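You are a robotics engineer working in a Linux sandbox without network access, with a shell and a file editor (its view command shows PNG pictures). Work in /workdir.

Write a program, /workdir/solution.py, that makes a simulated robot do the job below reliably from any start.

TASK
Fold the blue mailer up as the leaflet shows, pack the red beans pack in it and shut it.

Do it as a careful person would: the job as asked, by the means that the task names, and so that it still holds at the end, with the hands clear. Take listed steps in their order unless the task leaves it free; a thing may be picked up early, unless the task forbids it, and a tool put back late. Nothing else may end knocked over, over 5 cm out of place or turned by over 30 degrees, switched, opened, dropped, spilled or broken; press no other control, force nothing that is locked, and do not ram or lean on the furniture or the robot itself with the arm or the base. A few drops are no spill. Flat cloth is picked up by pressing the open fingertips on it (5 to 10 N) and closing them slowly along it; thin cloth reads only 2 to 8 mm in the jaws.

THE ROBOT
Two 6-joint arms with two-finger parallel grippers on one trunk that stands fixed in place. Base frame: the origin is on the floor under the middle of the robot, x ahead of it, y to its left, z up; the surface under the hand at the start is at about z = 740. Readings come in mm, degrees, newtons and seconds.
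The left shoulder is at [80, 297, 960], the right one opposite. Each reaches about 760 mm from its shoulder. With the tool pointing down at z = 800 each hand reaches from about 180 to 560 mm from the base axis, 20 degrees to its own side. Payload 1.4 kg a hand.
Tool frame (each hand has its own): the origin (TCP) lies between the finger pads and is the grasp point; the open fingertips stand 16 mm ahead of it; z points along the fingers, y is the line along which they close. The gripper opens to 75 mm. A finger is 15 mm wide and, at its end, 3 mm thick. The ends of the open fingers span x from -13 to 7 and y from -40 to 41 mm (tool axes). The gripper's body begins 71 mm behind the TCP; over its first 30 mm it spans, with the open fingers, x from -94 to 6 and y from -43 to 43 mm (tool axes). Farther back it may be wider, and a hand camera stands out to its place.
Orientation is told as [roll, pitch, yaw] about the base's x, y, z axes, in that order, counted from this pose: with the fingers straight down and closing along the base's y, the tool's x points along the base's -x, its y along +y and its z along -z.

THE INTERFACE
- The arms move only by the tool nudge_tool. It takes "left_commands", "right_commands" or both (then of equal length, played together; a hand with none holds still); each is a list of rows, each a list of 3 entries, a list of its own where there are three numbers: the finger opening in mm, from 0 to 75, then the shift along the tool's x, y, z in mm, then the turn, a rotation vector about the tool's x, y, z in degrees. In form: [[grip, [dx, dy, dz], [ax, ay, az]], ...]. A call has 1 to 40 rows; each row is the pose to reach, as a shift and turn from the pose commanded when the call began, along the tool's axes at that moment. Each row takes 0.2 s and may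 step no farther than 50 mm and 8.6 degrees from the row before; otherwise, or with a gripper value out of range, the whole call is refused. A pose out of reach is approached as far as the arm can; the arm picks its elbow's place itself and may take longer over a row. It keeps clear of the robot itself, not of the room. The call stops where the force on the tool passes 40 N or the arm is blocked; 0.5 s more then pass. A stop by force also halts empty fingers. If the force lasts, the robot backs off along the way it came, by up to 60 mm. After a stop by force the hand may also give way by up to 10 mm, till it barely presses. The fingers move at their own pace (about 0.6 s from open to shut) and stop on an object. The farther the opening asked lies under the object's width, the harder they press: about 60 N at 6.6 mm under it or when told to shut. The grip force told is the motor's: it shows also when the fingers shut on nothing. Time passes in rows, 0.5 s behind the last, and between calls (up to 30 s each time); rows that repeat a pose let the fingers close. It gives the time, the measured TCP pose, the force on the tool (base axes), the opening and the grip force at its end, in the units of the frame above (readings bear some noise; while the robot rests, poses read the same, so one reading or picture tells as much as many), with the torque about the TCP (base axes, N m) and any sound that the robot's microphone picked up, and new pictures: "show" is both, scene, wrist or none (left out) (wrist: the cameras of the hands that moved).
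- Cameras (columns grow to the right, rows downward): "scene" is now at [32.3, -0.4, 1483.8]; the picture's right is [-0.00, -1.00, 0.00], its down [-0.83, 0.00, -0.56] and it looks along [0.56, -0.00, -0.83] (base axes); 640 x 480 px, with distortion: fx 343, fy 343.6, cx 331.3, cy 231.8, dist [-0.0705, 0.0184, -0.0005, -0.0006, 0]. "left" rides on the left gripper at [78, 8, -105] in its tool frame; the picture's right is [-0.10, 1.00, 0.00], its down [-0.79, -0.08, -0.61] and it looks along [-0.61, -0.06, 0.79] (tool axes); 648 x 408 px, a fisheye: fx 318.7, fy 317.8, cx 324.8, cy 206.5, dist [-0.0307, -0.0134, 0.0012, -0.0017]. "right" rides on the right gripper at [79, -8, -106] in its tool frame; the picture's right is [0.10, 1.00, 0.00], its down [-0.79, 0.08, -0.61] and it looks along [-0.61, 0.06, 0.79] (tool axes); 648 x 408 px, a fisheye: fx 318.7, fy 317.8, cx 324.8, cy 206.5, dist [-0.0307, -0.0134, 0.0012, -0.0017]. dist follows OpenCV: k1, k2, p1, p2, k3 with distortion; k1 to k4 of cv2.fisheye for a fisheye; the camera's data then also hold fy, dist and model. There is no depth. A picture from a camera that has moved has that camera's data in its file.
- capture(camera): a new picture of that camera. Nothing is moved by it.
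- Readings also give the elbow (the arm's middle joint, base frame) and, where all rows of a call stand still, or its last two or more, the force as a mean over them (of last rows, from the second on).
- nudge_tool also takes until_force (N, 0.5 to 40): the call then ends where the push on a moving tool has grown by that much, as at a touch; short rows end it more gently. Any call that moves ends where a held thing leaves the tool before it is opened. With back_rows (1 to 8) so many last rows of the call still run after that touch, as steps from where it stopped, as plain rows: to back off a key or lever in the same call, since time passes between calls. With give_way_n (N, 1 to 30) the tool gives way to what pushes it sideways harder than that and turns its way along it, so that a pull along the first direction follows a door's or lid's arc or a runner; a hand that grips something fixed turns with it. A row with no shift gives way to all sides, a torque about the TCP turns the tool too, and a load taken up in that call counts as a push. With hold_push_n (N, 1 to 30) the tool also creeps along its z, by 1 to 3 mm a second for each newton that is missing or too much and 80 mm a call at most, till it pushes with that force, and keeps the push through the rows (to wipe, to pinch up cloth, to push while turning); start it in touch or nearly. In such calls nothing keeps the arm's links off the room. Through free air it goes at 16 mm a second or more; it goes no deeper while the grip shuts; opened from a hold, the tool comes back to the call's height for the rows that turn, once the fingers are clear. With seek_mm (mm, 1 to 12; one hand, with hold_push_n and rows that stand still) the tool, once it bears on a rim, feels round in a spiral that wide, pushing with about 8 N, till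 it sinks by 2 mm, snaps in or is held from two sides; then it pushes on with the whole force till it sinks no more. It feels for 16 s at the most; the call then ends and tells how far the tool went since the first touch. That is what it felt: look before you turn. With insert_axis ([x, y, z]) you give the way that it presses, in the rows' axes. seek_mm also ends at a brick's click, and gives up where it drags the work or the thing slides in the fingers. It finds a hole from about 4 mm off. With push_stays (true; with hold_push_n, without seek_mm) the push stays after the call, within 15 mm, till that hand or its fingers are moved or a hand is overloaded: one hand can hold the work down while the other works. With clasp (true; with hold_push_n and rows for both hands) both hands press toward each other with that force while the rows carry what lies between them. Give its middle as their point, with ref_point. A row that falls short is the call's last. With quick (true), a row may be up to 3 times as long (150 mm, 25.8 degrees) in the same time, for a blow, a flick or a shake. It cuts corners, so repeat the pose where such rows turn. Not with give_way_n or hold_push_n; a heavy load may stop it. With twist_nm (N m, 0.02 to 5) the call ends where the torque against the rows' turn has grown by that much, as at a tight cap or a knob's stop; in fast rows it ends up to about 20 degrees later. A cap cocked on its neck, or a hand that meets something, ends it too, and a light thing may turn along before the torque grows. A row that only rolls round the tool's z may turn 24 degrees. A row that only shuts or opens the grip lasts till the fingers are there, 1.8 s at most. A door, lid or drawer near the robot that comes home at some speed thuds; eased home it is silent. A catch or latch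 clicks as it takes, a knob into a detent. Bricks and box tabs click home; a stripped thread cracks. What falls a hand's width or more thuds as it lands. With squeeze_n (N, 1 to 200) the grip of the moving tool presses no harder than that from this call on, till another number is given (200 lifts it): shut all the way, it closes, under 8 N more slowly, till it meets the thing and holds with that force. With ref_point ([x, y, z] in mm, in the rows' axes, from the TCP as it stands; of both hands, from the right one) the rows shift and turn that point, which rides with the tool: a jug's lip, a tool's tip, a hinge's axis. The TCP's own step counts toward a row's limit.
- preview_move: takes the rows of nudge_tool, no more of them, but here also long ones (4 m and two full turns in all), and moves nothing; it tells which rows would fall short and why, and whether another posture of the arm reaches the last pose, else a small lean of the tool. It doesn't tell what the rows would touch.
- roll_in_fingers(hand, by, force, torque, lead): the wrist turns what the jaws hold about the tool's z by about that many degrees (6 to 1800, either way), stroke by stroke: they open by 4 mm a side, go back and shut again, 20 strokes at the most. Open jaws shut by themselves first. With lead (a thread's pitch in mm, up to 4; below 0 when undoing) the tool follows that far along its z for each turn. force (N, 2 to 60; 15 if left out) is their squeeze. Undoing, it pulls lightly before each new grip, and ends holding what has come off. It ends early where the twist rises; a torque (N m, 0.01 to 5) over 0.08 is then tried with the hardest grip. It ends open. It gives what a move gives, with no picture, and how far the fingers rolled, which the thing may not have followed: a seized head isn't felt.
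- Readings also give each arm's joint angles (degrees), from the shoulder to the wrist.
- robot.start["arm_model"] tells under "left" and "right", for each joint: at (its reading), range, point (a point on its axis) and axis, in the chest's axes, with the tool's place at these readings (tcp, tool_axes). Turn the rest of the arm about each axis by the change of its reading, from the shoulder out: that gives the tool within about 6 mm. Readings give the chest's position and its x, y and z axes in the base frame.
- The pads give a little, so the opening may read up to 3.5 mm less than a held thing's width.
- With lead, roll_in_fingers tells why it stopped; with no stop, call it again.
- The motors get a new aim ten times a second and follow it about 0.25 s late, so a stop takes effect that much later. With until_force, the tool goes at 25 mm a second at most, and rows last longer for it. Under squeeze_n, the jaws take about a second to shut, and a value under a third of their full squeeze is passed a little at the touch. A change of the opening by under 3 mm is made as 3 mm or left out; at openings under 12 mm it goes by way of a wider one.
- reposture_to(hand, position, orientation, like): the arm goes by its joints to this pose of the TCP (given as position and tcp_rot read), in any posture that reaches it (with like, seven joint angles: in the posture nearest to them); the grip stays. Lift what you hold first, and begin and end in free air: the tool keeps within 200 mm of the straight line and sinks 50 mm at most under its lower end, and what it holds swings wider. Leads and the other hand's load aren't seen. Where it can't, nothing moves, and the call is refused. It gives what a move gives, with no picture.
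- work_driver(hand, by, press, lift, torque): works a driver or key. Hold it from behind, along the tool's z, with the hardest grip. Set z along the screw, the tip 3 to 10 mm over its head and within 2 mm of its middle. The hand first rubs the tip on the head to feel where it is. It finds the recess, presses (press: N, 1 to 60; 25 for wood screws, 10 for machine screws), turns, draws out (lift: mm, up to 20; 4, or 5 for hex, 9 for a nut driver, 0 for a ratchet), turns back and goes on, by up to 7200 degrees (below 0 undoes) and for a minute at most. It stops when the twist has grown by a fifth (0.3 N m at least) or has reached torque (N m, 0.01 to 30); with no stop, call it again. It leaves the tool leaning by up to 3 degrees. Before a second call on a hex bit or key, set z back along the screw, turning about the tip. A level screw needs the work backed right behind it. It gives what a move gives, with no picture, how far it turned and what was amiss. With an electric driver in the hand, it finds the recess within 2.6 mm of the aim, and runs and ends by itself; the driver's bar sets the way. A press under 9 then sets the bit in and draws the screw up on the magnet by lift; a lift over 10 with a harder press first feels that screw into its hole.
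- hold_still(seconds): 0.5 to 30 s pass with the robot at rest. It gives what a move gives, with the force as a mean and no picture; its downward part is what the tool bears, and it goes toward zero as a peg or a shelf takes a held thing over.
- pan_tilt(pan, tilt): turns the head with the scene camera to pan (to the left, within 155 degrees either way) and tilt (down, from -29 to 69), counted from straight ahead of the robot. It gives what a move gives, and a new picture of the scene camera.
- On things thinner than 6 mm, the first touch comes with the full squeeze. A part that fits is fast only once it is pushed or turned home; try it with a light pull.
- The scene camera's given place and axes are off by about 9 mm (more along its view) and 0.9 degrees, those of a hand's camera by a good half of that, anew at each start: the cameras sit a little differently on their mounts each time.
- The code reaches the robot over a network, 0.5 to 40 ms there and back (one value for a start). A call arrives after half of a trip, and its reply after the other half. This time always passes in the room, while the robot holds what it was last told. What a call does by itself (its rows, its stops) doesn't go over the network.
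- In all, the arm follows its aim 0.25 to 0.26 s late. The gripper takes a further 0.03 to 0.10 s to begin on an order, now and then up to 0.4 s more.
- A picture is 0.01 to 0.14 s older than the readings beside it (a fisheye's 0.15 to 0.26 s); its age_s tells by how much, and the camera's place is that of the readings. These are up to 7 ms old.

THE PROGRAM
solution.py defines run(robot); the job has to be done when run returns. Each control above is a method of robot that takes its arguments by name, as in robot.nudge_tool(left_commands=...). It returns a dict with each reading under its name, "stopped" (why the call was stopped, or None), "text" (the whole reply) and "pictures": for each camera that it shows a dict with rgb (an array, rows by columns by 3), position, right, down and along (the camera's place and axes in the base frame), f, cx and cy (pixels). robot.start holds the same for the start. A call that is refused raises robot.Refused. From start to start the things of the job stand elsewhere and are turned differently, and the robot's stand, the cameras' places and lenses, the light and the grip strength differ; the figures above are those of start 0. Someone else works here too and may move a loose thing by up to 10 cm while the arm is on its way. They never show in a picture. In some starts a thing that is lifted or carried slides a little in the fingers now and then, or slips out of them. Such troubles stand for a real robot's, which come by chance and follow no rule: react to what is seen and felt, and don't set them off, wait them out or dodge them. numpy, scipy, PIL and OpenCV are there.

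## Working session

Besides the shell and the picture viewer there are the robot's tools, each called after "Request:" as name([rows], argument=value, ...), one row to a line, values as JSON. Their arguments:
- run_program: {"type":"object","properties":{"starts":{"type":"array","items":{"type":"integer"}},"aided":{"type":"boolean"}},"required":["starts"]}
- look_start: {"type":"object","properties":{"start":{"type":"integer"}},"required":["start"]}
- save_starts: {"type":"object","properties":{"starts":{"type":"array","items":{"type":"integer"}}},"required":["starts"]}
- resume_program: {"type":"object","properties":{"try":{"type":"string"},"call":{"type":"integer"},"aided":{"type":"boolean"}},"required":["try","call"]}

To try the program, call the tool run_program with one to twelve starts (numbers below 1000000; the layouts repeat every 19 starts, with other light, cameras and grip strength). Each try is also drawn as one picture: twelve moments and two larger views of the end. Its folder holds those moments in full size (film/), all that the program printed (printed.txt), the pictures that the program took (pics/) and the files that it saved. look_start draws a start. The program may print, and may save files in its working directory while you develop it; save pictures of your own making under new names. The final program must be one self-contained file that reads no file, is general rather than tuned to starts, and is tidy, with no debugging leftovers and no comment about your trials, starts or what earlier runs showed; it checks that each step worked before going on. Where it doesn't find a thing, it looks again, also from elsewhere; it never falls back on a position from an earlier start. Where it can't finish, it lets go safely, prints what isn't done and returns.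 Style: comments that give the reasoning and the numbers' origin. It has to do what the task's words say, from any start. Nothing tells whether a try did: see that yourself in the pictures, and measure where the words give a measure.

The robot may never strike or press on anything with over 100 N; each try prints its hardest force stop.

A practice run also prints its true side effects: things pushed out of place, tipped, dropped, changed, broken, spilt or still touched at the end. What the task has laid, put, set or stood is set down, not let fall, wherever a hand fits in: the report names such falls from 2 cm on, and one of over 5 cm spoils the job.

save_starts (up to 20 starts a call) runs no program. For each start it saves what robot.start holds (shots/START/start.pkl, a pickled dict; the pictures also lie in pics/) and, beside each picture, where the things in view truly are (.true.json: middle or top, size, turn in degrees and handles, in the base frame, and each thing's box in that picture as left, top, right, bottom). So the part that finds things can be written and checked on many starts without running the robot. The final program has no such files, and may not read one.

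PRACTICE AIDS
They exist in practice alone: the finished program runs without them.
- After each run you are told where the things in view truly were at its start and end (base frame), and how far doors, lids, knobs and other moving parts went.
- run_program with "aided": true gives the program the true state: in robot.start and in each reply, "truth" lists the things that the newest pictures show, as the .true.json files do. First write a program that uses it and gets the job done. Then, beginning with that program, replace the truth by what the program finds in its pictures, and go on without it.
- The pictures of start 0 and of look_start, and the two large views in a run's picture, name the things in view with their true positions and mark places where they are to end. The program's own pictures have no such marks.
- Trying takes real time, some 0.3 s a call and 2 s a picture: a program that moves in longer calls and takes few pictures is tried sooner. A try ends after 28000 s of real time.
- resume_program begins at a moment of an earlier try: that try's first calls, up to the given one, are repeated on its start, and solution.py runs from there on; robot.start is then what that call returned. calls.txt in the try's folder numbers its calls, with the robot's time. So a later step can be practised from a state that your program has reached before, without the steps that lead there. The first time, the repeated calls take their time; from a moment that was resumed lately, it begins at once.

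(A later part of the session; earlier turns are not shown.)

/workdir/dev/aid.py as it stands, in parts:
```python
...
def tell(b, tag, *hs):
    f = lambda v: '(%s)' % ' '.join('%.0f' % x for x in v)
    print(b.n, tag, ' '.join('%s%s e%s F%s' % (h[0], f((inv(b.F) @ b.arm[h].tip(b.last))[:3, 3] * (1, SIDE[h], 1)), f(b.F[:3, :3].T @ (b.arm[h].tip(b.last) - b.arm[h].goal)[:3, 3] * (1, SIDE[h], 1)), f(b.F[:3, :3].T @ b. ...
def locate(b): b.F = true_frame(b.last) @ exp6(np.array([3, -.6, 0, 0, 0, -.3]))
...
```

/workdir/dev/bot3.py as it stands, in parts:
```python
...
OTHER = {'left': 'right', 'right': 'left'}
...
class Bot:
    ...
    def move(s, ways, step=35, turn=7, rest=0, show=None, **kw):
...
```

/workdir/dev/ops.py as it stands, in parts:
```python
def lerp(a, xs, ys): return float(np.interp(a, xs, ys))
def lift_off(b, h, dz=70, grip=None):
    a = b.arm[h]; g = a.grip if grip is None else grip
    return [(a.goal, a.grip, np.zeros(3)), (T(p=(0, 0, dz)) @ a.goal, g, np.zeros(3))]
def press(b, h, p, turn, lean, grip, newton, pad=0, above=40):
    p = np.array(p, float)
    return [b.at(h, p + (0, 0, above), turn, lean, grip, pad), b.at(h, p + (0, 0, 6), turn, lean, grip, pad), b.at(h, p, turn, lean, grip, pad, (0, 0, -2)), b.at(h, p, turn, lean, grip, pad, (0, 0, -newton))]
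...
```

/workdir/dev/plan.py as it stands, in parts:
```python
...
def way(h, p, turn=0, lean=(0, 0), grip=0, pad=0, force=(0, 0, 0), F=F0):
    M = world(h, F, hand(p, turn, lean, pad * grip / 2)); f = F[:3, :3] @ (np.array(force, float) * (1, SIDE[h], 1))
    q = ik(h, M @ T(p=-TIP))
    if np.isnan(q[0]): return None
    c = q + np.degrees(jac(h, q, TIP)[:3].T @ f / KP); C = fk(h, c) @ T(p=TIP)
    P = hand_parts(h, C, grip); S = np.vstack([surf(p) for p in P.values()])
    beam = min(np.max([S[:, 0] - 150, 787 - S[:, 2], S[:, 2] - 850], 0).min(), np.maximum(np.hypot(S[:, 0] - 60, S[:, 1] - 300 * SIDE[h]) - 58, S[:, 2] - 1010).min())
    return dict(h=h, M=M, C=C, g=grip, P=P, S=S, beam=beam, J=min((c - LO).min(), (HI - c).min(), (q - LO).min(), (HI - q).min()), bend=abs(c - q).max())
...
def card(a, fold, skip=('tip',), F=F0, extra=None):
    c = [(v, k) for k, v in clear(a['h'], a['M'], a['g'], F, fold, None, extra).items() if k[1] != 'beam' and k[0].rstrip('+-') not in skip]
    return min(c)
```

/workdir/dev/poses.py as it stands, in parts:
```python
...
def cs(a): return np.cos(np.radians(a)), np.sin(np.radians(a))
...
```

```bash
cd /workdir/dev; cat aid.py ops.py e7.py e8.py mk.py dry.py
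```

```text
def things(r): return {t['name'].replace('blue mailer ', ''): t for t in r.get('truth', [])}
def true_frame(r):
    m = things(r)['blue mailer']; return T(rz(m['yaw'] + 90), (m['centre'][0], m['centre'][1], 740))
SEEN = {}
def angles(r):
    t = things(r); m = t.get('blue mailer'); out = ''
    if m and SEEN.get('M') != (m['centre'], m['yaw'], m['tilt']): SEEN['M'] = (m['centre'], m['yaw'], m['tilt']); out = 'M(%d %d %d)%d t%d ' % (*m['centre'], m['yaw'] + 90, m['tilt'])
    for k, v in sorted(t.items()):
        if 'now' in v and abs(v['now'] - SEEN.get(k, 0)) > .9: SEEN[k] = v['now']; out += '%s=%d ' % (''.join(w[0] for w in k.split()), round(v['now']))
    return out
def tell(b, tag, *hs):
    f = lambda v: '(%s)' % ' '.join('%.0f' % x for x in v)
    print(b.n, tag, ' '.join('%s%s e%s F%s' % (h[0], f((inv(b.F) @ b.arm[h].tip(b.last))[:3, 3] * (1, SIDE[h], 1)), f(b.F[:3, :3].T @ (b.arm[h].tip(b.last) - b.arm[h].goal)[:3, 3] * (1, SIDE[h], 1)), f(b.F[:3, :3].T @ b.last[h + '_ft_force'] * (1, SIDE[h], 1))) for h in hs), '|', angles(b.last))
def locate(b): b.F = true_frame(b.last) @ exp6(np.array([3, -.6, 0, 0, 0, -.3]))
def begin(robot):
    b = Bot(robot)
    if RESUME:
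        for h in HANDS: vars(b.arm[h]).update({k: np.array(v) if isinstance(v, list) else v for k, v in RESUME['arm'][h].items()})
        b.n = RESUME['n']; b.F = np.array(RESUME['F']); b.fold = RESUME['fold']
    else:
        b.arm['left'].off = np.array([0.17, -0.25, 0.83, -1.62, 0.74, -0.67]); b.arm['right'].off = np.array([-1.12, 0.25, 0.61, -0.53, -2.08, -1.6])
        b.arm['left'].dz = 1.6; b.arm['right'].dz = 2.7
        for a in b.arm.values(): a.goal = a.tip(b.last)
        locate(b)
    return b
def run(robot):
    b = begin(robot); t0 = time.time()
    try: work(b)
    except Trouble as e:
        print('TROUBLE', e); b.cap('scene'); tell(b, 'end', *HANDS)
    finally: b.save(); print('real %.0f' % (time.time() - t0))
def lerp(a, xs, ys): return float(np.interp(a, xs, ys))
def lift_off(b, h, dz=70, grip=None):
    a = b.arm[h]; g = a.grip if grip is None else grip
    return [(a.goal, a.grip, np.zeros(3)), (T(p=(0, 0, dz)) @ a.goal, g, np.zeros(3))]
def press(b, h, p, turn, lean, grip, newton, pad=0, above=40):
    p = np.array(p, float)
    return [b.at(h, p + (0, 0, above), turn, lean, grip, pad), b.at(h, p + (0, 0, 6), turn, lean, grip, pad), b.at(h, p, turn, lean, grip, pad, (0, 0, -2)), b.at(h, p, turn, lean, grip, pad, (0, 0, -newton))]
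def home(b, h): return [b.at(h, (-40, 220, 160), 45, (-15, 15), b.arm[h].grip)]
def raise_front(b, w='left'):
    h = OTHER[w]; b.tag = 'front0'
    at = lambda p, lx=-8, f=(0, 0, 0), lo=0: b.at(w, p, 90, (lx, lo), 36, -1, f)
    hold = lambda f: b.at(h, (32, 20, 5), 60, (10, 37), force=f)
    b.move({w: [at((-105, 80, 110)), at((-121, 30, 50))]})
    b.move({h: press(b, h, (32, 20, 5), 60, (10, 37), 0, 27, above=60), w: [at((-122, 25, 30)), at((-122, 25, 8)), at((-121, 25, .5), f=(0, 0, -1))]})
    b.tag = 'front1'; tell(b, 'down', w, h)
    def arc(a):
        Q = 5.5 * min(a / 15, 1); P = lerp(a, (0, 20), (4.5, 9.5)); c, s = cs(a)
        return at(front_at(a, 62, 25) - (0, 0, 1), -8, (P * c + Q * s, 0, Q * c - P * s))
    b.move({w: [at((-116, 25, .5), f=(1, 0, -3)), at((-116, 25, .5), f=(4.5, 0, -3))], h: [hold((-1.5, 0, -29))]}, step=6)
    b.move({w: [at((-116, 25, .5), f=(4.5, 0, -d)) for d in (2, 1)] + [arc(a) for a in (1, 3, 6, 10, 14, 18, 21)]}, rest=3, show='wrist'); tell(b, 'arc', w, h)
    b.move({w: [at((-112, 25, 28), f=(2, 0, 0)), at((-120, 25, 28)), at((-122, 25, 15)), at((-122, 25, 2))]}, show='wrist'); tell(b, 'again', w)
    b.tag = 'front2'
    def arc(a, k=1):
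        c, s = cs(a); H = lerp(a, (10, 15, 30, 60), (4, 9, 10, 7)); V = lerp(a, (10, 18, 30, 50), (0, 3, 1.5, 0))
        return at(front_at(a, 62.6, 25) - (0, 0, lerp(a, (10, 60), (9, 13))), -8, (k * H, 0, k * V), lerp(a, (20, 60), (0, 15)))
    for A in (range(10, 31, 5), range(36, 61, 6)):
        b.move({w: [arc(a) for a in A]}, show='wrist'); tell(b, 'arc', w, h)
    b.move({w: [arc(50, .5), arc(38, .2), arc(28, 0), at((-120, 25, 25)), at((-115, 25, 50)), at((-105, 25, 80))]}, show='wrist'); tell(b, 'free', w)
    b.fold['front'] = 27
    b.move({h: lift_off(b, h) + home(b, h)})
def back_pusher(b, w, a, newton=1.3):
    r = lerp(a, (100, 150), (190, 110)); c, s = cs(a); f = newton * 190 / r
    return b.at(w, back_at(a, r, 62, lerp(a, (40, 90, 130), (16, 10, 3))), 0, (lerp(a, (60, 120), (-25, 5)), lerp(a, (80, 130), (62, 45))), force=(-f * s, 0, f * c))
def raise_back(b, w='right'):
    h = OTHER[w]; b.tag = 'tip'
    at = lambda a, f, up=0: b.at(h, front_at(a, 42, 10, -3) + (0, 0, up), 90, (0, 15), force=(0, 0, -f))
    b.move({h: [at(25, 0, 50), at(25, 0, 10)]})
    b.move({h: [at(25, 1), at(12, 2), at(0, 3), at(0, 7)]}, step=8, show='both'); tell(b, 'tipped', h)
    b.tag = 'under'; b.fold['back'] = 22
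    p = np.array([238, 60, 25])
    b.move({w: [b.at(w, p + (-20, 130, 80), 0, (-25, 50)), b.at(w, p + (0, 60, 0), 0, (-25, 62)), b.at(w, p, 0, (-25, 62)), b.at(w, p + (0, 0, 20), 0, (-25, 62))]}, show='both'); tell(b, 'under', w)
    b.tag = 'untip'
    b.move({h: [at(0, 1), at(12, 0), at(25, 0), at(25, 0, 15)]}, step=8); b.move({h: [at(25, 0, 70)]}, show='scene'); tell(b, 'rests', h)
def overfold(b, w='right'):
    h = OTHER[w]; b.tag = 'side'
    b.move({h: [b.at(h, (-10, 200, 90), 90, (0, 30), 75)] + press(b, h, (0, 208, 5), 90, (0, 30), 75, 24)})
    b.tag = 'over'; b.fold['back'] = 0
    for A in (range(20, 51, 10), range(60, 96, 10), range(105, 136, 10), range(143, 168, 8)):
        b.move({w: [back_pusher(b, w, a) for a in A]}, show='scene'); tell(b, 'over', w)
    b.wait(7); b.cap('scene'); tell(b, 'held', w)
    b.move({w: [back_pusher(b, w, a, 0) for a in range(155, 79, -10)] + [b.at(w, (90, 170, 190), 0, (-10, 50))]}, show='scene'); tell(b, 'free', w)
    b.fold['back'] = 97; b.tag = 'to front'
    def fp(a, f=4.):
        c, s = cs(a); p = front_at(a, 62.6, -40, 1) - (0, 0, 14) if a < 75 else front_at(a, 49, -40, 2)
        return b.at(w, p, 90, (lerp(a, (40, 90, 170), (0, -12, -15)), 10), lerp(a, (90, 120), (30, 0)), -1, (f * s, 0, f * c))
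    b.move({w: [b.at(w, (-40, 190, 170), 45, (-10, 25)), b.at(w, (-105, 20, 110), 90, (-5, 10), 30, -1), b.at(w, (-118, -40, 65), 90, (0, 10), 30, -1), b.at(w, (-116, -40, 22), 90, (0, 10), 30, -1)]})
    b.tag = 'fover'
    for A in (range(40, 91, 10), range(100, 141, 10), range(150, 171, 10)):
        b.move({w: [fp(a, lerp(a, (40, 90), (0, 4))) for a in A]}, show='scene'); tell(b, 'fover', w)
    b.wait(7); b.cap('scene'); tell(b, 'held', w)
    b.move({w: [fp(a, 0) for a in range(155, 79, -15)] + [b.at(w, (-75, -40, 90), 90, (-10, 10))]}); b.fold['front'] = 97; b.tag = 'away'
    b.move({w: [b.at(w, (-80, 100, 130), 90, (-10, 15))] + home(b, w), h: lift_off(b, h) + home(b, h)}, show='scene'); tell(b, 'free', w)
def slide(b, F1, spots, newton=6.):
    b.tag = 'slide'; F0 = b.F
    b.move({h: press(b, h, (*p, 3), turn, lean, 0, newton, above=50) for h, (p, turn, lean) in spots.items()}); tell(b, 'pressed', *spots)
    ways = {}
    for h in spots:
        A = b.arm[h].goal; B = T(p=(F1 @ inv(F0) @ A)[:3, 3] - A[:3, 3]) @ A; d = (B - A)[:3, 3]; d = d / max(np.linalg.norm(d), 8)
        f = newton * (.55 * d - (0, 0, 1))
        ways[h] = [(A, 0, f), (B, 0, f), (B, 0, f)]
    b.F = F1; b.move(ways, step=12, show='scene'); tell(b, 'slid', *spots)
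    b.move({h: [(w[-1][0], 0, w[-1][2] * k) for k in (.75, .5, .25, 0)] + [(T(p=(0, 0, z)) @ w[-1][0], 0, np.zeros(3)) for z in (4, 60)] for h, w in ways.items()}, show='scene'); tell(b, 'lifted', *spots)
def work(b):
    raise_front(b); b.cap('scene'); locate(b)
    if 'DRY' not in globals() and SEEN.get('front wall', 0) < 15: return
    raise_back(b)
    overfold(b)
def work(b):
    w, h = 'left', 'right'; b.tag = 'x'
    hold = lambda f: b.at(h, (32, 20, 5), 60, (10, 37), force=f)
    b.move({h: [hold((-1.5, 0, -29))]})
    for P, ph, down in ((4, 8, 3), (6, 8, 3), (4, 3, 3), (4, 3, 10), (6, 3, 10), (8, 8, 3), (8, 3, 8)):
        g = {3: 75, 8: 36}[ph]
        at = lambda p, f=(0, 0, 0): b.at(w, p, 90, (-ph, 0), g, -1, f)
        b.move({w: [at((-121, 25, 12)), at((-121, 25, 6)), at((-121, 25, .5), f=(0, 0, -1)), at((-116, 25, .5), f=(1, 0, -3)), at((-116, 25, .5), f=(P, 0, -3)), at((-116, 25, .5), f=(P, 0, -down))]})
        def arc(a):
            Q = 5 * min(a / 15, 1); c, s = cs(a)
            return at(front_at(a, 62, 25) - (0, 0, 1), (P * c + Q * s, 0, Q * c - P * s))
        out = ''
        for A in ((2, 4, 6), (8,), (10,), (12,), (14,), (16,), (18,), (21,)):
            b.move({w: [arc(a) for a in A]}); p = app(inv(b.F) @ b.arm[w].tip(b.last), (0, -g / 2, 0)); f = b.last[w + '_ft_force']
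            out += ' | %.0f %.1f F%.0f %.0f' % (p[0], p[2], -f[0], -f[2])
            if p[0] > -100: break
        b.move({w: [at((-116, 25, 24), (1, 0, 0)), at((-121, 25, 24))]}, show='wrist'); locate(b); t = things(b.last)
        print((P, ph, down), out, 'rest', t['front wall']['now'], t['blue mailer']['centre'][:2])
        if t['front wall']['now'] > 3: break
import sys, pickle, glob, numpy as np, subprocess
# mk.py exp.py [run call]
res = None
if len(sys.argv) > 2:
    L = pickle.load(open(glob.glob('/workdir/runs/%03d_*/log.pkl' % int(sys.argv[2]))[0], 'rb')); d = [x for x in L if x['n'] == int(sys.argv[3])][-1]
    cv = lambda v: v.tolist() if isinstance(v, np.ndarray) else (float(v) if isinstance(v, np.floating) else v)
    res = dict(n=d['n'], F=cv(d['F']), fold={k: float(v) for k, v in d['fold'].items()}, arm={h: {k: cv(v) for k, v in a.items()} for h, a in d['arm'].items()})
src = ''.join(open('/workdir/dev/' + f).read() for f in ('kin.py', 'box.py', 'poses.py', 'bot3.py', 'aid.py', 'ops.py', sys.argv[1])) + '\nRESUME = %r\n' % res
compile(src, 's', 'exec'); open('/workdir/solution.py', 'w').write(src)
# dry run of solution.py against the clearance model: dry.py [xc yc] [tag to draw]
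from geo import *
from caps import iksep
import os, io, contextlib
ns = {}; exec(open('/workdir/solution.py').read(), ns)
xc, yc = (float(v) for v in sys.argv[1:3]) if len(sys.argv) > 2 else (330, 60)
F0 = T(p=(xc, yc, 740)); rec = []
class DBot(ns['Bot']):
    def trace(s, h, M, g, cmd):
        o = s.arm[ns['OTHER'][h]]; s.arm[h].now = cmd
        rec.append((s.tag, h, M, g, dict(s.fold), s.F.copy(), (o.h, o.goal, o.grip), cmd @ T(p=(.5, 0, 16)), (o.h, getattr(o, 'now', o.cmd) @ T(p=(.5, 0, 16)), o.grip)))
    def save(s): pass
    def note(s):
        for h, a in s.arm.items():
            M = fk(h, a.joints(a.goal) - a.off); s.last[h + '_position'] = M[:3, 3]; s.last[h + '_tcp_rot'] = torpy(M[:3, :3])
class Fake:
    Bot = DBot; clock = 0
    def __init__(s): s.start = pickle.load(open('/workdir/shots/18/start.pkl', 'rb'))
    def __getattr__(s, n):
        def f(**kw):
            Fake.clock += .5 + kw.get('seconds', 0) + .2 * len(kw.get('left_commands', kw.get('right_commands', [])))
            return dict(text='', stopped=None, pictures=dict(scene=None, left=None, right=None))
        return f
def loc(b): b.F = F0.copy()
ns['Bot'] = DBot; ns['locate'] = loc; ns['tell'] = lambda *a: None; ns['DRY'] = True
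if ns['RESUME']: F0 = np.array(ns['RESUME']['F'])
ns['run'](Fake()); print('sim time %.0f' % Fake.clock)
groups = {}
for r in rec: groups.setdefault((r[0], r[1]), []).append(r)
for (tag, h), rs in groups.items():
    worst = {}; mg = [margin(h, r[2] @ T(p=(-.5, 0, -16))) for r in rs]
    for i, r in enumerate(rs):
        c = clear(h, r[2], r[3], r[5], r[4], r[6], ns.get('EXTRA'))
        A, B = (r[7] @ T(p=(-.5, 0, -16)), r[3]), (r[8][1] @ T(p=(-.5, 0, -16)), r[8][2]); v = iksep(*A, *B) if h == 'left' else iksep(*B, *A); c[v[1] + '-' + v[2], 'other'] = v[0]
        for k, p in hand_parts(h, r[7], r[3]).items():
            S = surf(p); c[k, 'beam'] = min(c[k, 'beam'], np.max([S[:, 0] - 150, 787 - S[:, 2], S[:, 2] - 850], 0).min(), np.maximum(np.hypot(S[:, 0] - 60, S[:, 1] - 300 * SIDE[h]) - 58, S[:, 2] - 1010).min())
        for k, v in c.items():
            k = (k[0].rstrip('+-'), k[1])
            if v < worst.get(k, (1e9,))[0]: worst[k] = (v, i)
    near = sorted((v, i, k) for k, (v, i) in worst.items() if v < {'other': 24, 'beam': 20}.get(k[1], 5) and k != ('tip', 'table') and k != ('tip', 'floor'))
    print('%s %s n%d J%.0f: ' % (tag, h[0], len(rs), min(mg)) + ', '.join('%s/%s %.0f@%d' % (*k, v, i) for v, i, k in near[:7]))
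if len(sys.argv) > 3:
    rs = [r for r in rec if r[0] == sys.argv[3]]; idx = [int(v) for v in sys.argv[5:]]
    sheet([draw(rs[i][5], rs[i][4], [rs[i][1:4], rs[i][6]], float(az), k=1.) for i in idx for az in sys.argv[4].split(',')], 3)
```

```bash
cd /workdir/dev; cat geo.py plan.py caps.py over.py lg.py vis.py util.py e3.py; ls ../runs ../pics ../start0 ../start0/pics
```

```text
from util import *
from scipy.spatial import ConvexHull
exec(open('/workdir/dev/box.py').read())
def panel_points(poly):
    P = np.array(poly, float); pts = []
    for a, b in zip(P, np.roll(P, -1, 0)): pts += list(np.linspace(a, b, int(np.linalg.norm(b - a) / 2.5) + 2))
    g = np.stack(np.meshgrid(np.arange(P[:, 0].min(), P[:, 0].max(), 4.), np.arange(P[:, 1].min(), P[:, 1].max(), 4.)), -1).reshape(-1, 2)
    pts += [p for p in g if cv2.pointPolygonTest(P.astype(np.float32), (float(p[0]), float(p[1])), False) > 0]
    return np.c_[np.array(pts), np.full(len(pts), MID)]
PP = {k: panel_points(v[2]) for k, v in PANELS.items()}
def boxv(x, y, z): return np.array([(a, b, c) for a in x for b in y for c in z], float)
def cyl(c, r, z): return np.array([(c[0] + r * np.cos(t), c[1] + r * np.sin(t), k) for t in np.arange(12) * np.pi / 6 for k in z])
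def sec(z, x0, t): return [(6, 0, z), (6, t, z), (x0, 0, z), (x0, t, z)]
FING = {'tip': np.array(sec(16, -5, 2) + sec(-8, -30, 7.5), float), 'fing': np.array(sec(-8, -30, 7.5) + sec(-36, -66, 17), float), 'base': np.array(sec(-36, -66, 17) + sec(-48, -96, 25) + sec(-62, -96, 25), float)}
BODY = {'plate': boxv((-96, 6), (-45, 45), (-62, -90)), 'motor': cyl((-44, 0), 30, (-88, -190)), 'cam': boxv((68, 104), (-26, 26), (-104, -142)), 'stalk': boxv((-16, 80), (-14, 14), (-119, -129))}
_H = {}
def hull(k, V):
    if k not in _H: h = ConvexHull(V); _H[k] = (np.unique(np.round(h.equations, 6), axis=0), h.simplices, V)
    return _H[k]
def hand_parts(h, M, g, arm=True):
    """M: fingertip-middle pose (base frame). -> name: (pose, hull)"""
    M = M @ T(p=(-.5, 0, -16)); out = {}
    for k, V in FING.items():
        out[k + '+'] = (M @ T(p=(0, g / 2, 0)), hull(k + '+', V)); out[k + '-'] = (M @ T(p=(0, -g / 2, 0)), hull(k + '-', V * (1, -1, 1)))
    for k, V in BODY.items(): out[k] = (M, hull(k, V))
    q = ik(h, M)
    if arm and not np.isnan(q[0]):
        L = links(h, q)
        out['j5'] = (L[3], hull('j5', np.vstack([boxv((-30, 30), (-30, 30), (-30, 105)), boxv((-75, -30), (-22, 22), (40, 100))])))
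        out['fore'] = (L[2], hull('fore', boxv((-85, -35), (-25, 25), (0, 245))))
    return out
def dist(part, P):
    M, (E, _, _) = part; X = app(inv(M), P); return (X @ E[:, :3].T + E[:, 3]).max(1).min()
def surf(part):
    M, (_, S, V) = part; w = np.array([(a, b, 4 - a - b) for a in range(5) for b in range(5 - a)]) / 4
    return app(M, np.einsum('wk,skd->swd', w, V[S]).reshape(-1, 3))
def clear(h, M, g, F, fold, other=None, extra=None):
    parts = hand_parts(h, M, g); fr = frames(fold); out = {}
    obs = {k: app(F @ fr[k], P) for k, P in PP.items()}
    if extra: obs.update(extra)
    for k, p in parts.items():
        V = app(p[0], p[1][2]); out[k, 'table'] = V[:, 2].min() - 740; c = V.mean(0); r = np.linalg.norm(V - c, axis=1).max()
        S = surf(p); out[k, 'beam'] = np.max([S[:, 0] - 150, 787 - S[:, 2], S[:, 2] - 850], 0).min()
        for n, P in obs.items():
            P = P[np.linalg.norm(P - c, axis=1) < r + 25]
            if len(P): out[k, n] = dist(p, P) - (MID if n in PP else 0)
    if other:
        O = np.vstack([surf(p) for p in hand_parts(*other).values()])
        for k, p in parts.items(): out[k, 'other'] = dist(p, O)
    return out
def draw(F, fold, hands, az=-150, el=30, k=1.3, size=(520, 440), centre=(0, 0, 70)):
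    V = (rz(az) @ ry(-el)); V = np.array([V[:, 1], -V[:, 2], V[:, 0]]); tris = []; fr = frames(fold); Fi = inv(F)
    for n, (_, _, poly) in PANELS.items():
        P = np.array(poly, float); P = app(fr[n], np.c_[P, np.full(len(P), MID)]); c = P.mean(0)
        for a, b in zip(P, np.roll(P, -1, 0)): tris.append((np.array([c, a, b]), (70, 120, 220)))
    for i, (h, M, g) in enumerate(hands):
        for n, (X, (_, S, Vt)) in hand_parts(h, M, g).items():
            W = app(Fi @ X, Vt)
            for s in S: tris.append((W[s], (200, 120, 90) if h == 'left' else (120, 190, 110)))
    im = np.full((size[1], size[0], 3), 235, np.uint8); Z = np.full(im.shape[:2], -1e9); X, Y = np.meshgrid(np.arange(size[0]), np.arange(size[1]))
    for P, col in tris:
        Q = (P - centre) @ V.T; n = np.cross(Q[1] - Q[0], Q[2] - Q[0]); n /= np.linalg.norm(n) + 1e-9
        if abs(n[2]) < .01: continue
        uv = Q[:, :2] * k + np.array(size) / 2; m = np.zeros(im.shape[:2], np.uint8); cv2.fillConvexPoly(m, np.round(uv).astype(np.int32), 1); m = m > 0
        z = Q[0, 2] - (n[0] * (X[m] - uv[0, 0]) + n[1] * (Y[m] - uv[0, 1])) / k / n[2]; z = np.clip(z, Q[:, 2].min(), Q[:, 2].max()); ok = z > Z[m]; idx = (Y[m][ok], X[m][ok])
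        Z[idx] = z[ok]; im[idx] = np.array(col) * (.45 + .55 * abs(n @ (.3, -.5, .81)))
    return im
def report(tag, h, seq, F, other=None, extra=None, lim=8):
    """seq: list of (M, g, fold)"""
    worst = {}; mg = []
    for i, (M, g, fold) in enumerate(seq):
        mg.append(margin(h, M @ T(p=(-.5, 0, -16))))
        for k, v in clear(h, M, g, F, fold, other, extra).items():
            if v < worst.get(k, (1e9,))[0]: worst[k] = (v, i)
    near = sorted((v, i, k) for k, (v, i) in worst.items() if v < (lim if k[1] != 'other' else 25))
    print('%s: joint margin %.0f@%d; ' % (tag, min(mg), np.argmin(mg)) + ', '.join('%s/%s %.0f@%d' % (*k, v, i) for v, i, k in near[:10]))
from geo import *
from caps import iksep
exec(open('/workdir/dev/poses.py').read())
KP = np.array([80, 80, 80, 10, 10, 10.]); TIP = np.array([.5, 0, 16.]); F0 = T(p=(338, 60, 740))
def way(h, p, turn=0, lean=(0, 0), grip=0, pad=0, force=(0, 0, 0), F=F0):
    M = world(h, F, hand(p, turn, lean, pad * grip / 2)); f = F[:3, :3] @ (np.array(force, float) * (1, SIDE[h], 1))
    q = ik(h, M @ T(p=-TIP))
    if np.isnan(q[0]): return None
    c = q + np.degrees(jac(h, q, TIP)[:3].T @ f / KP); C = fk(h, c) @ T(p=TIP)
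    P = hand_parts(h, C, grip); S = np.vstack([surf(p) for p in P.values()])
    beam = min(np.max([S[:, 0] - 150, 787 - S[:, 2], S[:, 2] - 850], 0).min(), np.maximum(np.hypot(S[:, 0] - 60, S[:, 1] - 300 * SIDE[h]) - 58, S[:, 2] - 1010).min())
    return dict(h=h, M=M, C=C, g=grip, P=P, S=S, beam=beam, J=min((c - LO).min(), (HI - c).min(), (q - LO).min(), (HI - q).min()), bend=abs(c - q).max())
def apart(a, b):
    if a['h'] == 'right': a, b = b, a
    for x in (a, b):
        if 'PG' not in x: x['PG'] = hand_parts(x['h'], x['M'], x['g']); x['SG'] = np.vstack([surf(p) for p in x['PG'].values()])
    return iksep(a['C'] @ T(p=-TIP), a['g'], b['C'] @ T(p=-TIP), b['g'])[0], min(min(dist(p, b['SG']) for p in a['PG'].values()), min(dist(p, a['SG']) for p in b['PG'].values()))
def card(a, fold, skip=('tip',), F=F0, extra=None):
    c = [(v, k) for k, v in clear(a['h'], a['M'], a['g'], F, fold, None, extra).items() if k[1] != 'beam' and k[0].rstrip('+-') not in skip]
    return min(c)
from util import *
def fr(h,M,g):
    q=ik(h,M)
    if np.isnan(q[0]): return None
    L=links(h,q); t=L[6]
    m=np.diag([1.,-SIDE[h],1,1])
    return np.array([L[1]@m,L[2]@m,L[3]@m,L[4]@m,t@m,t@T(p=(0,g/2,0)),t@T(p=(0,-g/2,0))@np.diag([1.,-1,1,1])])
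def segd(a,b,c,d):
    u,v,w=b-a,d-c,a-c; A=(u*u).sum(-1)+1e-9; Bb=(u*v).sum(-1); C=(v*v).sum(-1)+1e-9; Dd=(u*w).sum(-1); E=(v*w).sum(-1)
    s=np.clip((Bb*E-C*Dd)/(A*C-Bb*Bb+1e-9),0,1); t=np.clip((Bb*s+E)/C,0,1); s=np.clip((Bb*t-Dd)/A,0,1)
    return np.linalg.norm(w+s[...,None]*u-t[...,None]*v,axis=-1)
def ends(X,link,P): return np.einsum('...ij,...j->...i',X[...,:3,:3],P[...,:3])+X[...,:3,3], np.einsum('...ij,...j->...i',X[...,:3,:3],P[...,3:6])+X[...,:3,3]
def expand(link): return np.array([(i,l) for i,k in enumerate(link) for l in ((5,6) if k==5 else (k,))])
def alld(S,link,P):
    e=expand(link); Q=P[e[:,0]]; a,b=ends(S[:,0][:,e[:,1]],0,Q); c,d=ends(S[:,1][:,e[:,1]],0,Q)
    return segd(a[:,:,None],b[:,:,None],c[:,None],d[:,None])-Q[:,6][:,None]-Q[:,6][None],e
LINK,CAPS=pickle.load(open('/workdir/dev/caps.pkl','rb')); NAMES=['upper','elbow','fore','l4','l4b','l4c','l5','motor','plW','plC','pl+','pl-','cam','stalk','finC','finW']
def iksep(ML,gL,MR,gR):
    a,b=fr('left',ML,gL),fr('right',MR,gR)
    if a is None or b is None: return -99,'',''
    d,e=alld(np.array([[a,b]]),LINK,CAPS); i,j=np.unravel_index(d[0].argmin(),d[0].shape); return round(d[0].min()),NAMES[e[i,0]],NAMES[e[j,0]]
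from plan import *
from lg import load
def overlay(d, crop, k=2.2):
    c=d['pictures']['scene']; C=campose(c); im=cv2.resize((255*(c['rgb']/255.)**.6).astype(np.uint8),None,fx=k,fy=k,interpolation=cv2.INTER_CUBIC)
    for h in SIDE:
        for n,(X,(_,S,V)) in hand_parts(h,pose(d,h)@T(p=TIP),d[h+'_opening']).items():
            uv=(project(c,C,app(X,V))+.5)*k-.5; cv2.polylines(im,[cv2.convexHull(uv.astype(np.float32)).astype(np.int32)],True,(255,0,0) if h=='left' else (0,255,0),1,cv2.LINE_AA)
    return im[int(crop[0]*k):int(crop[1]*k),int(crop[2]*k):int(crop[3]*k)]
if __name__=='__main__':
    a=[d for d in load(22) if 'scene' in d.get('pictures',{})][-1]; b=[d for d in load(21) if 'scene' in d.get('pictures',{}) and d['n']==31][-1]
    sheet([overlay(a,(110,440,130,520),2),overlay(b,(110,440,130,520),2)],2)
from util import *
exec(open('/workdir/dev/box.py').read()); exec(open('/workdir/dev/poses.py').read()); exec(open('/workdir/dev/bot3.py').read())
def load(n): return pickle.load(open(glob.glob('/workdir/runs/%03d_*/log.pkl' % n)[0], 'rb'))
def tipof(d, h):
    a = d['arm'][h]; return T(p=(0, 0, a['dz'])) @ fk(h, ik(h, pose(d, h)) + a['off']) @ T(p=TIP)
def film(n, idx, cols=3):
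    f = sorted(glob.glob(glob.glob('/workdir/runs/%03d_*' % n)[0] + '/film/*.png')); sheet([np.array(Image.open(f[i]).convert('RGB'))[:, 60:580] for i in idx], cols, labels=[f[i].split('/')[-1] for i in idx])
def pics(n, names, cols=3, crop=(150, 400, 150, 450), k=1.7):
    d = glob.glob('/workdir/runs/%03d_*' % n)[0]; ims = []
    for x in names:
        im = np.array(Image.open(d + '/pics/%s.png' % x).convert('RGB'))
        im = cv2.resize(im[crop[0]:crop[1], crop[2]:crop[3]], None, fx=k, fy=k, interpolation=cv2.INTER_CUBIC) if 'scene' in x else cv2.resize(im[::-1, ::-1], None, fx=.8, fy=.8, interpolation=cv2.INTER_AREA)
        ims.append((255 * (im / 255.) ** .7).astype(np.uint8))
    sheet(ims, cols, labels=names)
from scipy.ndimage import map_coordinates
CARD = 2.8
HALF = [(-116.7, 12.1), (-116.6, 94.5), None, (-114.2, 97.5), (-112.9, 119.7), (-98.7, 144.4), (-61.3, 144.4), None, (-55.0, 144.8), (-54.9, 161.9), None, (-51.0, 163.9), (-47.9, 227.3), None, (-46.3, 228.5), (-38.2, 228.5), None, (-17.1, 228.5), (17.1, 228.5), None, (38.2, 228.5), (46.3, 228.5), None, (47.9, 227.3), (51.0, 163.9), None, (54.9, 161.9), (55.0, 144.8), None, (61.3, 144.4), (98.7, 144.4), (112.9, 119.7), (114.1, 100.5), None, (123.7, 101.8), (130.9, 113.2), (141.7, 124.5), (163.5, 140.2), (195.5, 140.3), (213.2, 90.8), None, (223.2, 81.9), (258.0, 81.8), (267.5, 78.7), (274.2, 71.7), (277.5, 62.0), (277.6, 0.0)]
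def samples(half, gap=5.):
    P, N = [], []
    for a, b in zip(half, half[1:]):
        if a is None or b is None: continue
        a, b = np.array(a, float), np.array(b, float); l = np.linalg.norm(b - a); n = int(round((l - 2) / gap))
        for k in range(n):
            p = a + (b - a) * (k + .5) / n; d = (b - a) / l
            for s in (1, -1): P.append((p[0], s * p[1], 0)); N.append((-d[1], s * d[0], 0))
    return np.array(P), np.array(N)
def blueness(c):
    if 'blue' not in c:
        im = cv2.GaussianBlur(c['rgb'].astype(np.float32), (0, 0), .7)
        c['blue'] = (im[..., 2] - im[..., 0]) / (im[..., 2] + im[..., 0] + 25); c['diff'] = im[..., 2] - im[..., 0]; c['lum'] = im.max(2)
    return c['blue']
def at(img, uv): return map_coordinates(img, [uv[..., 1], uv[..., 0]], order=1, cval=0.)
def edges(c, C, P, N, reach):
    blue = blueness(c); P = P.copy()
    P[:, 2] = np.where(((C[:3, 3] - P) * N).sum(1) > 0, 0.6, CARD)
    uv = project(c, C, P); t = project(c, C, P + np.cross(N, (0, 0, 1.))) - uv
    n = np.c_[-t[:, 1], t[:, 0]]; n /= np.linalg.norm(n, axis=1, keepdims=True) + 1e-9
    n *= np.sign(((project(c, C, P + N) - uv) * n).sum(1))[:, None]
    k = np.arange(-reach - 3, reach + 3.1, .5); U = uv[:, None] + k[None, :, None] * n[:, None]
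    B, D = at(blue, U), at(c['diff'], U)
    ok = (B[:, :-12] > .15) & (B[:, 12:] < -.06) & (at(c['lum'], U)[:, 12:] > 70)
    g = (D[:, 4:-8] - D[:, 8:-4]) * ok
    i = np.argmax(g * (1 - .3 * np.abs(k[6:-6]) / reach), 1); r = np.arange(len(P)); good = g[r, i] > 10
    j = np.clip(i[:, None] + np.arange(-4, 5), 0, g.shape[1] - 1); w = np.maximum(np.take_along_axis(D[:, 5:-7] - D[:, 7:-5], j, 1), 0) ** 2 + 1e-9
    off = (w * k[6:-6][j]).sum(1) / w.sum(1)
    return P[good], (uv + off[:, None] * n)[good], n[good], good
def fit_camera(c, C, P, N, reaches=(24, 12, 6, 3, 2)):
    for reach in reaches:
        Q, uv, n, good = edges(c, C, P, N, reach)
        if len(Q) < 20: return C, 0, 9, None
        for _ in range(4):
            f = lambda X: ((project(c, X, Q) - uv) * n).sum(1)
            e = f(C); J = np.stack([(f(C @ exp6(d * .01)) - e) / .01 for d in np.eye(6)], 1)
            w = 1 / (1 + (e / (reach / 4)) ** 2); H = J.T @ (J * w[:, None])
            C = C @ exp6(-np.linalg.solve(H + 1e-3 * np.eye(6), J.T @ (w * e)))
    return C, int((abs(e) < 1).sum()), float(np.median(abs(e))), H
def coarse(c, C, P, N, span=7):
    blue = blueness(c); m = cv2.GaussianBlur((blue > .2).astype(np.float32), (0, 0), 3); w = cv2.GaussianBlur(((blue < -.08) & (c['lum'] > 70)).astype(np.float32), (0, 0), 3)
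    best = (-1e9, None); d = np.radians(1) * c['f']; g = np.stack(np.meshgrid(*[np.arange(-span, span + .1, 1.)] * 2), -1).reshape(-1, 2)
    for roll in np.arange(-span, span + .1, 2.):
        X = C @ exp6(np.array([0, 0, 0, 0, 0, roll])); a, b = project(c, X, P[::3] - 6 * N[::3]), project(c, X, P[::3] + 6 * N[::3])
        s = (at(m, a + d * g[:, None]) * at(w, b + d * g[:, None])).sum(1); i = np.argmax(s)
        if s[i] > best[0]: best = (s[i], X @ exp6(np.array([0, 0, 0, g[i, 1], -g[i, 0], 0])))
    return best[1]
import sys, json, pickle, glob; sys.path.insert(0, '/workdir/dev')
from kin import *
from PIL import Image
def loadpic(p):
    c = json.load(open(p + '.json')); c['rgb'] = np.array(Image.open(p + '.png').convert('RGB')); return c
def topview(c, C, F, x0, x1, y0, y1, k=2, z=0):
    xs = np.arange(x1, x0, -1 / k); ys = np.arange(y1, y0, -1 / k)
    X, Y = np.meshgrid(xs, ys, indexing='ij'); uv = project(c, C, app(F, np.stack([X, Y, 0 * X + z], -1))).astype(np.float32)
    return cv2.remap(c['rgb'], uv[..., 0], uv[..., 1], cv2.INTER_CUBIC)
def sheet(ims, cols, out='/workdir/dev/v.png', labels=None):
    h = max(i.shape[0] for i in ims); w = max(i.shape[1] for i in ims); n = (len(ims) + cols - 1) // cols
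    W = np.zeros((h * n, w * cols, 3), np.uint8)
    for i, im in enumerate(ims):
        im = np.ascontiguousarray(im).copy()
        if labels: cv2.putText(im, str(labels[i]), (3, 14), 0, .5, (255, 0, 255), 1, cv2.LINE_AA)
        W[h * (i // cols):h * (i // cols) + im.shape[0], w * (i % cols):w * (i % cols) + im.shape[1]] = im
    Image.fromarray(W).save(out)
def run(robot):
    b = Bot(robot); F = cal18(b); t0 = time.time()
    try: work(b, F)
    finally: b.save(); print('real', time.time() - t0)
def cs(a): return np.cos(np.radians(a)), np.sin(np.radians(a))
def work(b, F):
    L = lambda p, t=-35: F @ T(rx(t) @ R0, p)
    g = 40; W = F[:3, :3]
    Rr = lambda p, t=35, g=g: F @ T(rx(t) @ R0, np.array(p) + (0, 0, -4.)) @ T(p=(0, g / 2, 0))
    f = lambda a, P=4, Q=1: W @ (0, P * cs(a)[0] + Q * cs(a)[1], -P * cs(a)[1] + Q * cs(a)[0])
    arc = lambda a, r, t, y0=-164, g=g, z0=.5: Rr((0, y0 - r * cs(a)[0], z0 + r * cs(a)[1]), t, g)
    def push(a, r, d, t, y0=-164, z0=1.5, g=g):
        if a < 90 - t: return Rr((0, y0 - r * cs(a)[0] + d * cs(t)[1], z0 + r * cs(a)[1] - d * cs(t)[0]), t, g)
        return arc(a, r - d, t, y0, g, z0)
    b.go(L((0, 20, 60)), Rr((0, -242, 60), 8), gl=0, gr=g); b.go(L((0, 20, 2)), Rr((0, -242, 0), 8), step=10); b.go(fl=(0, 0, -16), fr=(0, 0, -3))
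    b.go(right=Rr((0, -227, 0), 8), step=5); b.go(fr=W @ (0, 6, -2))
    A = np.arange(5, 61, 5)
    b.go(right=[arc(a, 64, 8 - .6 * a) for a in A], fr=[f(a, 6, 2 * min(a / 30, 1)) for a in A])
    b.go(right=[arc(45, 64, -20), arc(35, 70, -10), arc(30, 85, 5), Rr((0, -236, 8), 20)], fr=[f(45, 5, 0), (0, 0, 0)], show='scene'); tell(b, F, 'free', ['right'])
    for a0, a1 in ((25, 95), (105, 145), (155, 165), (170, 180)):
        A = np.arange(a0, a1 + 1, 10)
        b.go(right=[push(a, 64, 15, 20, z0=1.5 + a / 25) for a in A], fr=[f(a, 1, 2) for a in A]); tell(b, F, 'roll%d' % a1, ['right'])
    b.go(fr=(0, 0, -6), show='wrist'); tell(b, F, 'press', ['right']); b.cap('scene')
    b.last = b.r.hold_still(seconds=5)
    b.go(right=[push(a, 64, 15, 20, z0=1.5 + a / 25) for a in np.arange(170, 80, -15)] + [Rr((0, -185, 50), 20)], fr=(0, 0, 0), gr=75); tell(b, F, 'free', ['right'])
    g = 75
    b.go(right=[Rr((0, -180, 30), 10, g), Rr((0, -178, 1), 10, g)], step=10); b.go(right=Rr((0, -168, 1), 10, g), fr=W @ (0, 5, 0), step=5); tell(b, F, 'at fold', ['right'])
    for a0, a1 in ((5, 35), (45, 65), (75, 95)):
        A = np.arange(a0, a1 + 1, 10)
        b.go(right=[push(a + 5 * (1 - a / 90), 68 - a / 25, 6 + a / 10, 10 + a / 6, -98, g=g) for a in A], fr=[f(a, 5 * (1 - a / 90), 2) for a in A]); tell(b, F, 'root%d' % a1, ['right'])
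    b.cap('scene'); b.cap('right')
    for g, t, z in ((50, 25, 47), (45, 10, 40), (42, 0, 28), (30, 0, 22), (20, 0, 20), (12, 0, 20), (5, 0, 20)):
        b.go(right=Rr((0, -100, z), t, max(g, 10)), gr=g, fr=W @ (0, 2, 0), hold=2, squeeze_n=15); tell(b, F, 'pinch%d %s %s' % (g, b.last['right_opening'], b.last['right_finger_force']), ['right'])
    b.cap('right')
    b.go(gr=40, fr=(0, 0, 0), hold=3); b.go(right=Rr((0, -115, 100), 0, 40), show='both'); tell(b, F, 'free', ['right'])
../pics:

../runs:
002_start0
003_start18
004_start18
005_start18
006_start18
007_start18
008_start18
009_start18
010_start18
011_start18
012_start18
013_start18
014_start18
015_start18
016_start18
017_start18
018_start18
019_start18
020_start18
021_start18
022_start18
023_start18
024_start18
025_start18
026_start18
027_start18
028_start18
029_start18

../start0:
pics

../start0/pics:
000_left.json
000_left.png
000_right.json
000_right.png
000_scene.json
000_scene.png
```

View /workdir/start0/pics/000_scene.png

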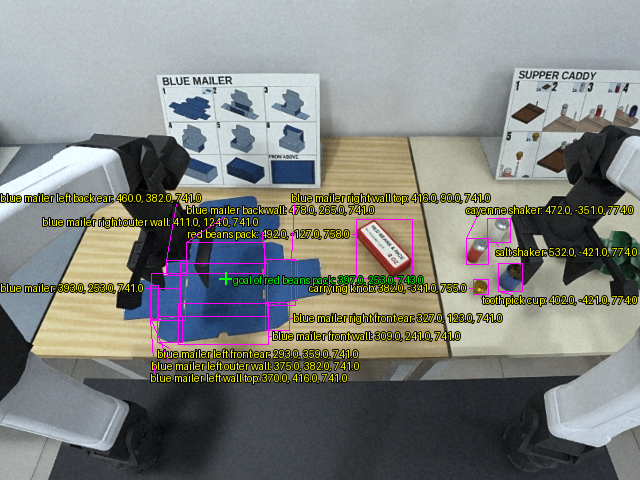

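View /workdir/dev/leaf.png

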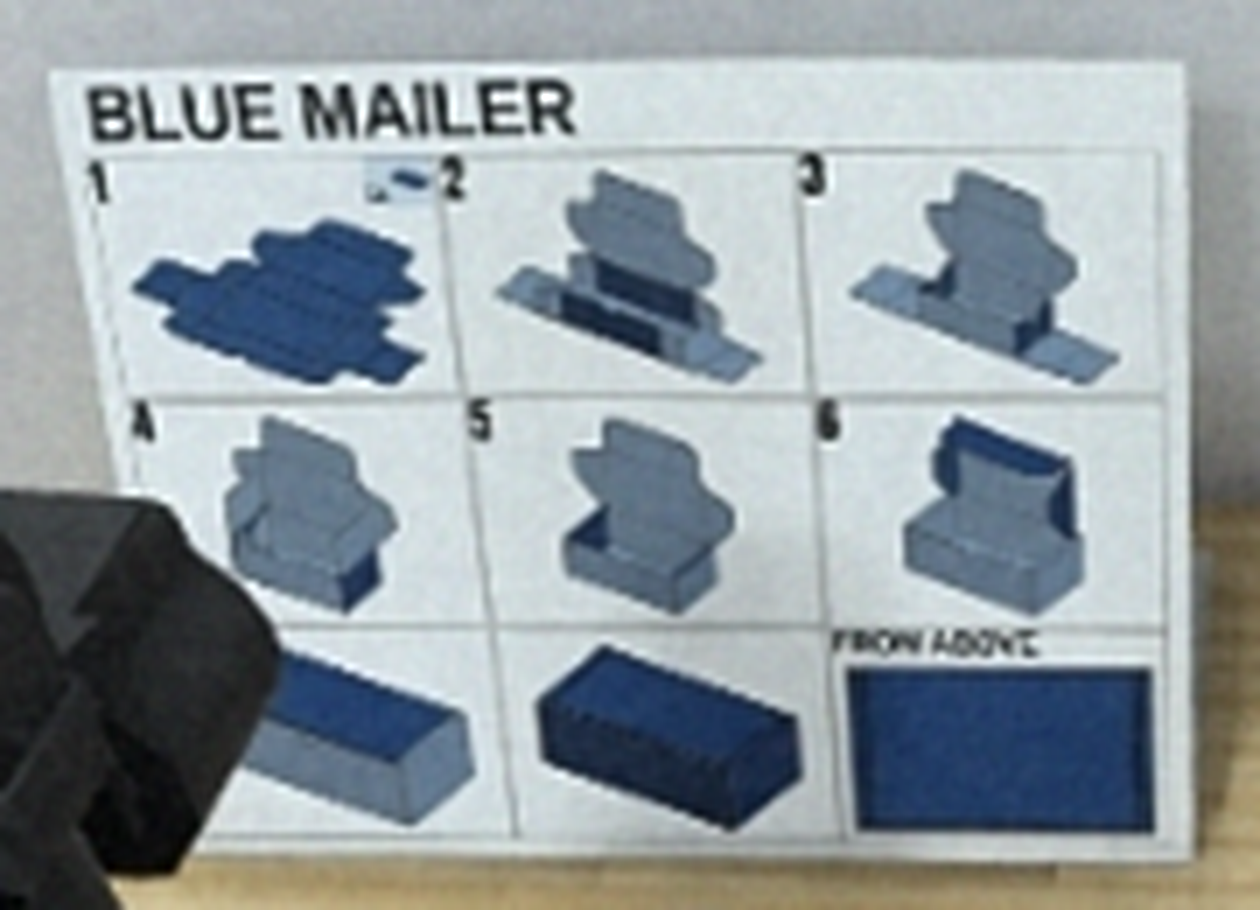

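```bash
cd /workdir/dev
cat > e9.py <<'E'
def flap_at(x, y0, r, a, z0=.5):
    c, s = cs(a); return np.array([x, y0 + r * c, z0 + r * s])
def flap_force(a, P, Q):
    c, s = cs(a); return (0, -P * c - Q * s, Q * c - P * s)
def ear_lift(b, w, sx):
    h = OTHER[w]; b.tag = 'ear0'; x = 80 * sx; g = 40; y0 = 94.8; r = 49.6
    at = lambda p, lo=8, f=(0, 0, 0), g=g, lx=0: b.at(w, p, 0, (lx, lo), g, 1, f)
    b.move({w: [at((x, 170, 90)), at((x, 152, 30))], h: press(b, h, (25 * sx, 25, 5), 75, (0, 35), 0, 24, above=60)})
    b.move({w: [at((x, 151, 8)), at((x, 150, .5), f=(0, 0, -1)), at((x, 144, .5), f=(0, -1, -3)), at((x, 144, .5), f=(0, -6, -4))]}, step=6); tell(b, 'edge', w, h)
    b.tag = 'ear1'
    b.move({w: [at((x, 144, .5), f=(0, -6, -1))] + [at(flap_at(x, y0, r, a), 8 - .6 * a, flap_force(a, 6, 2.2 * min(a / 15, 1))) for a in (2, 5, 10, 15, 20, 28, 36, 44, 52, 60)]}, show='wrist'); tell(b, 'curled', w, h)
    b.move({w: [at(flap_at(x, y0, r, 45), -20, flap_force(45, 4, 0)), at(flap_at(x, y0, r + 4, 33), -10), at(flap_at(x, y0, r + 12, 28), 5), at((x, 148, 8), 15)]}, show='wrist'); tell(b, 'free', w)
    b.tag = 'ear2'
    def push(a):
        lo = lerp(a, (50, 90), (15, 0)); c, s = cs(lo)
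        return at(flap_at(x, y0 + 1.4 * a / 90, r, a, 1.4) - lerp(a, (25, 90), (14, 20)) * np.array([0, s, c]), lo, flap_force(a, lerp(a, (25, 50, 90), (1, 2.5, 0)), lerp(a, (25, 50), (0, 2))), lerp(a, (60, 90), (g, 20)))
    b.move({w: [push(a) for a in range(26, 91, 8)]}, show='wrist'); tell(b, 'upright', w)
    b.tag = 'ear3'
    def lift(a, k=1, g=0):
        c, s = cs(a); p = np.array([sx * (54.1 + 26 * c - 30 * s), y0, 1.4 + 26 * s + 30 * c]); f = k * 7 * min(a / 15, 1)
        return b.at(w, p, 0, (-sx * .55 * a, 0), g, 0, f * np.array([-sx * (.75 * c + .66 * s), 0, .66 * c - .75 * s]))
    b.move({w: [lift(0)]}, rest=4, squeeze_n=25); print('grip', b.last[w + '_opening'], b.last[w + '_finger_force']); tell(b, 'pinched', w)
    for A in ((5, 10, 15, 22, 30), (40, 50, 60, 68)):
        b.move({w: [lift(a) for a in A]}, show='wrist'); tell(b, 'lift', w, h)
    b.move({w: [lift(55, .5), lift(42, .2), lift(32, 0)]}); b.move({w: [lift(32, 0, 40)]}, rest=2)
    b.move({w: lift_off(b, w, 70), h: lift_off(b, h, 60)}, show='scene'); tell(b, 'done', w)
def work(b):
    ear_lift(b, 'left', -1); b.fold['front'] = 28; locate(b)
    ear_lift(b, 'left', 1)
E
python3 mk.py e9.py 18 8 && python3 dry.py
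```

```text
grip 75.0 0.1
grip 75.0 0.1
real 0
sim time 44
ear0 l n48 J24: tip/bearL -2@45, tip/fearL -2@22, cam/beam 7@22
ear0 r n30 J49: 
ear1 l n40 J19: l4-l4c/other -13@10, j5/other -10@10, tip/bearL -2@20, tip/fearL -2@0, plate/other -0@10, motor/other 3@10, cam/other 5@30
ear2 l n18 J34: cam/beam 14@0, plate/other 21@8
ear3 l n49 J10: cam/beam 3@34
ear3 r n17 J59: finC-finW/other 18@6, plate/other 24@7
```

```bash
cd /workdir/dev; python3 - <<'E'
s=open('e9.py').read()
s=s.replace("x = 80 * sx; g = 40","x = 70 * sx; g = 40").replace("(25 * sx, 25, 5), 75, (0, 35)","(25 * sx, 40, 5), 75, (0, 35)")
s=s.replace("8 - .6 * a, flap_force(a, 6, 2.2 * min(a / 15, 1))) for a in (2, 5, 10, 15, 20, 28, 36, 44, 52, 60)]","8 - .4 * a, flap_force(a, 6, 2.2 * min(a / 15, 1))) for a in (2, 5, 10, 15, 20, 28, 36, 44, 52)]")
s=s.replace("at(flap_at(x, y0, r, 45), -20, flap_force(45, 4, 0)), at(flap_at(x, y0, r + 4, 33), -10), at(flap_at(x, y0, r + 12, 28), 5), at((x, 148, 8), 15)","at(flap_at(x, y0, r, 40), -8, flap_force(40, 4, 0)), at(flap_at(x, y0, r + 4, 30), 0), at(flap_at(x, y0, r + 12, 24), 8), at((80 * sx, 149, 6), 15, lx=-5 * sx)")
s=s.replace("b.tag = 'ear2'\n","b.tag = 'ear2'; x = 80 * sx\n").replace("lerp(a, (60, 90), (g, 20)))\n","lerp(a, (60, 90), (g, 20)), lerp(a, (25, 90), (-5 * sx, 0)))\n").replace("range(26, 91, 8)","(22, 27, 34, 42, 50, 58, 66, 74, 82, 90)").replace("-sx * .55 * a","-sx * .35 * a")
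open('e9.py','w').write(s)
E
python3 mk.py e9.py 18 8 && python3 dry.py; cat > t.py <<'E'
from plan import *
for a in (50,60,68):
  for k in (.3,.4):
    c,s=cs(a); p=np.array([54.1+26*c-30*s,94.8,1.4+26*s+30*c]); w=way('left',p,0,(-k*a,0),0)
    print(a,k,card(w,dict(back=a,bearL=90),skip=('tip','fing')))
E
python3 t.py
```

```text
grip 75.0 0.1
grip 75.0 0.1
real 0
sim time 43
ear0 l n48 J30: tip/fearL -2@22, tip/bearL -2@45, tip/outerL 4@22, cam/beam 9@21
ear0 r n30 J48: 
ear1 l n34 J34: tip/fearL -2@0, tip/bearL -2@17, tip/outerL 4@0, cam/beam 13@0
ear2 l n20 J39: tip/bearL 3@10, tip/fearL 3@0, cam/beam 19@0
ear3 l n44 J26: 
ear3 r n16 J57: 
50 0.3 (np.float64(22.615156809487498), ('base+', 'lid'))
50 0.4 (np.float64(24.32590208582483), ('base+', 'bearL'))
60 0.3 (np.float64(9.792453374522633), ('base+', 'wingL'))
60 0.4 (np.float64(20.668699355952015), ('base+', 'wingL'))
68 0.3 (np.float64(0.20876778811582541), ('base-', 'wingL'))
68 0.4 (np.float64(11.941829336954237), ('base+', 'lid'))
```

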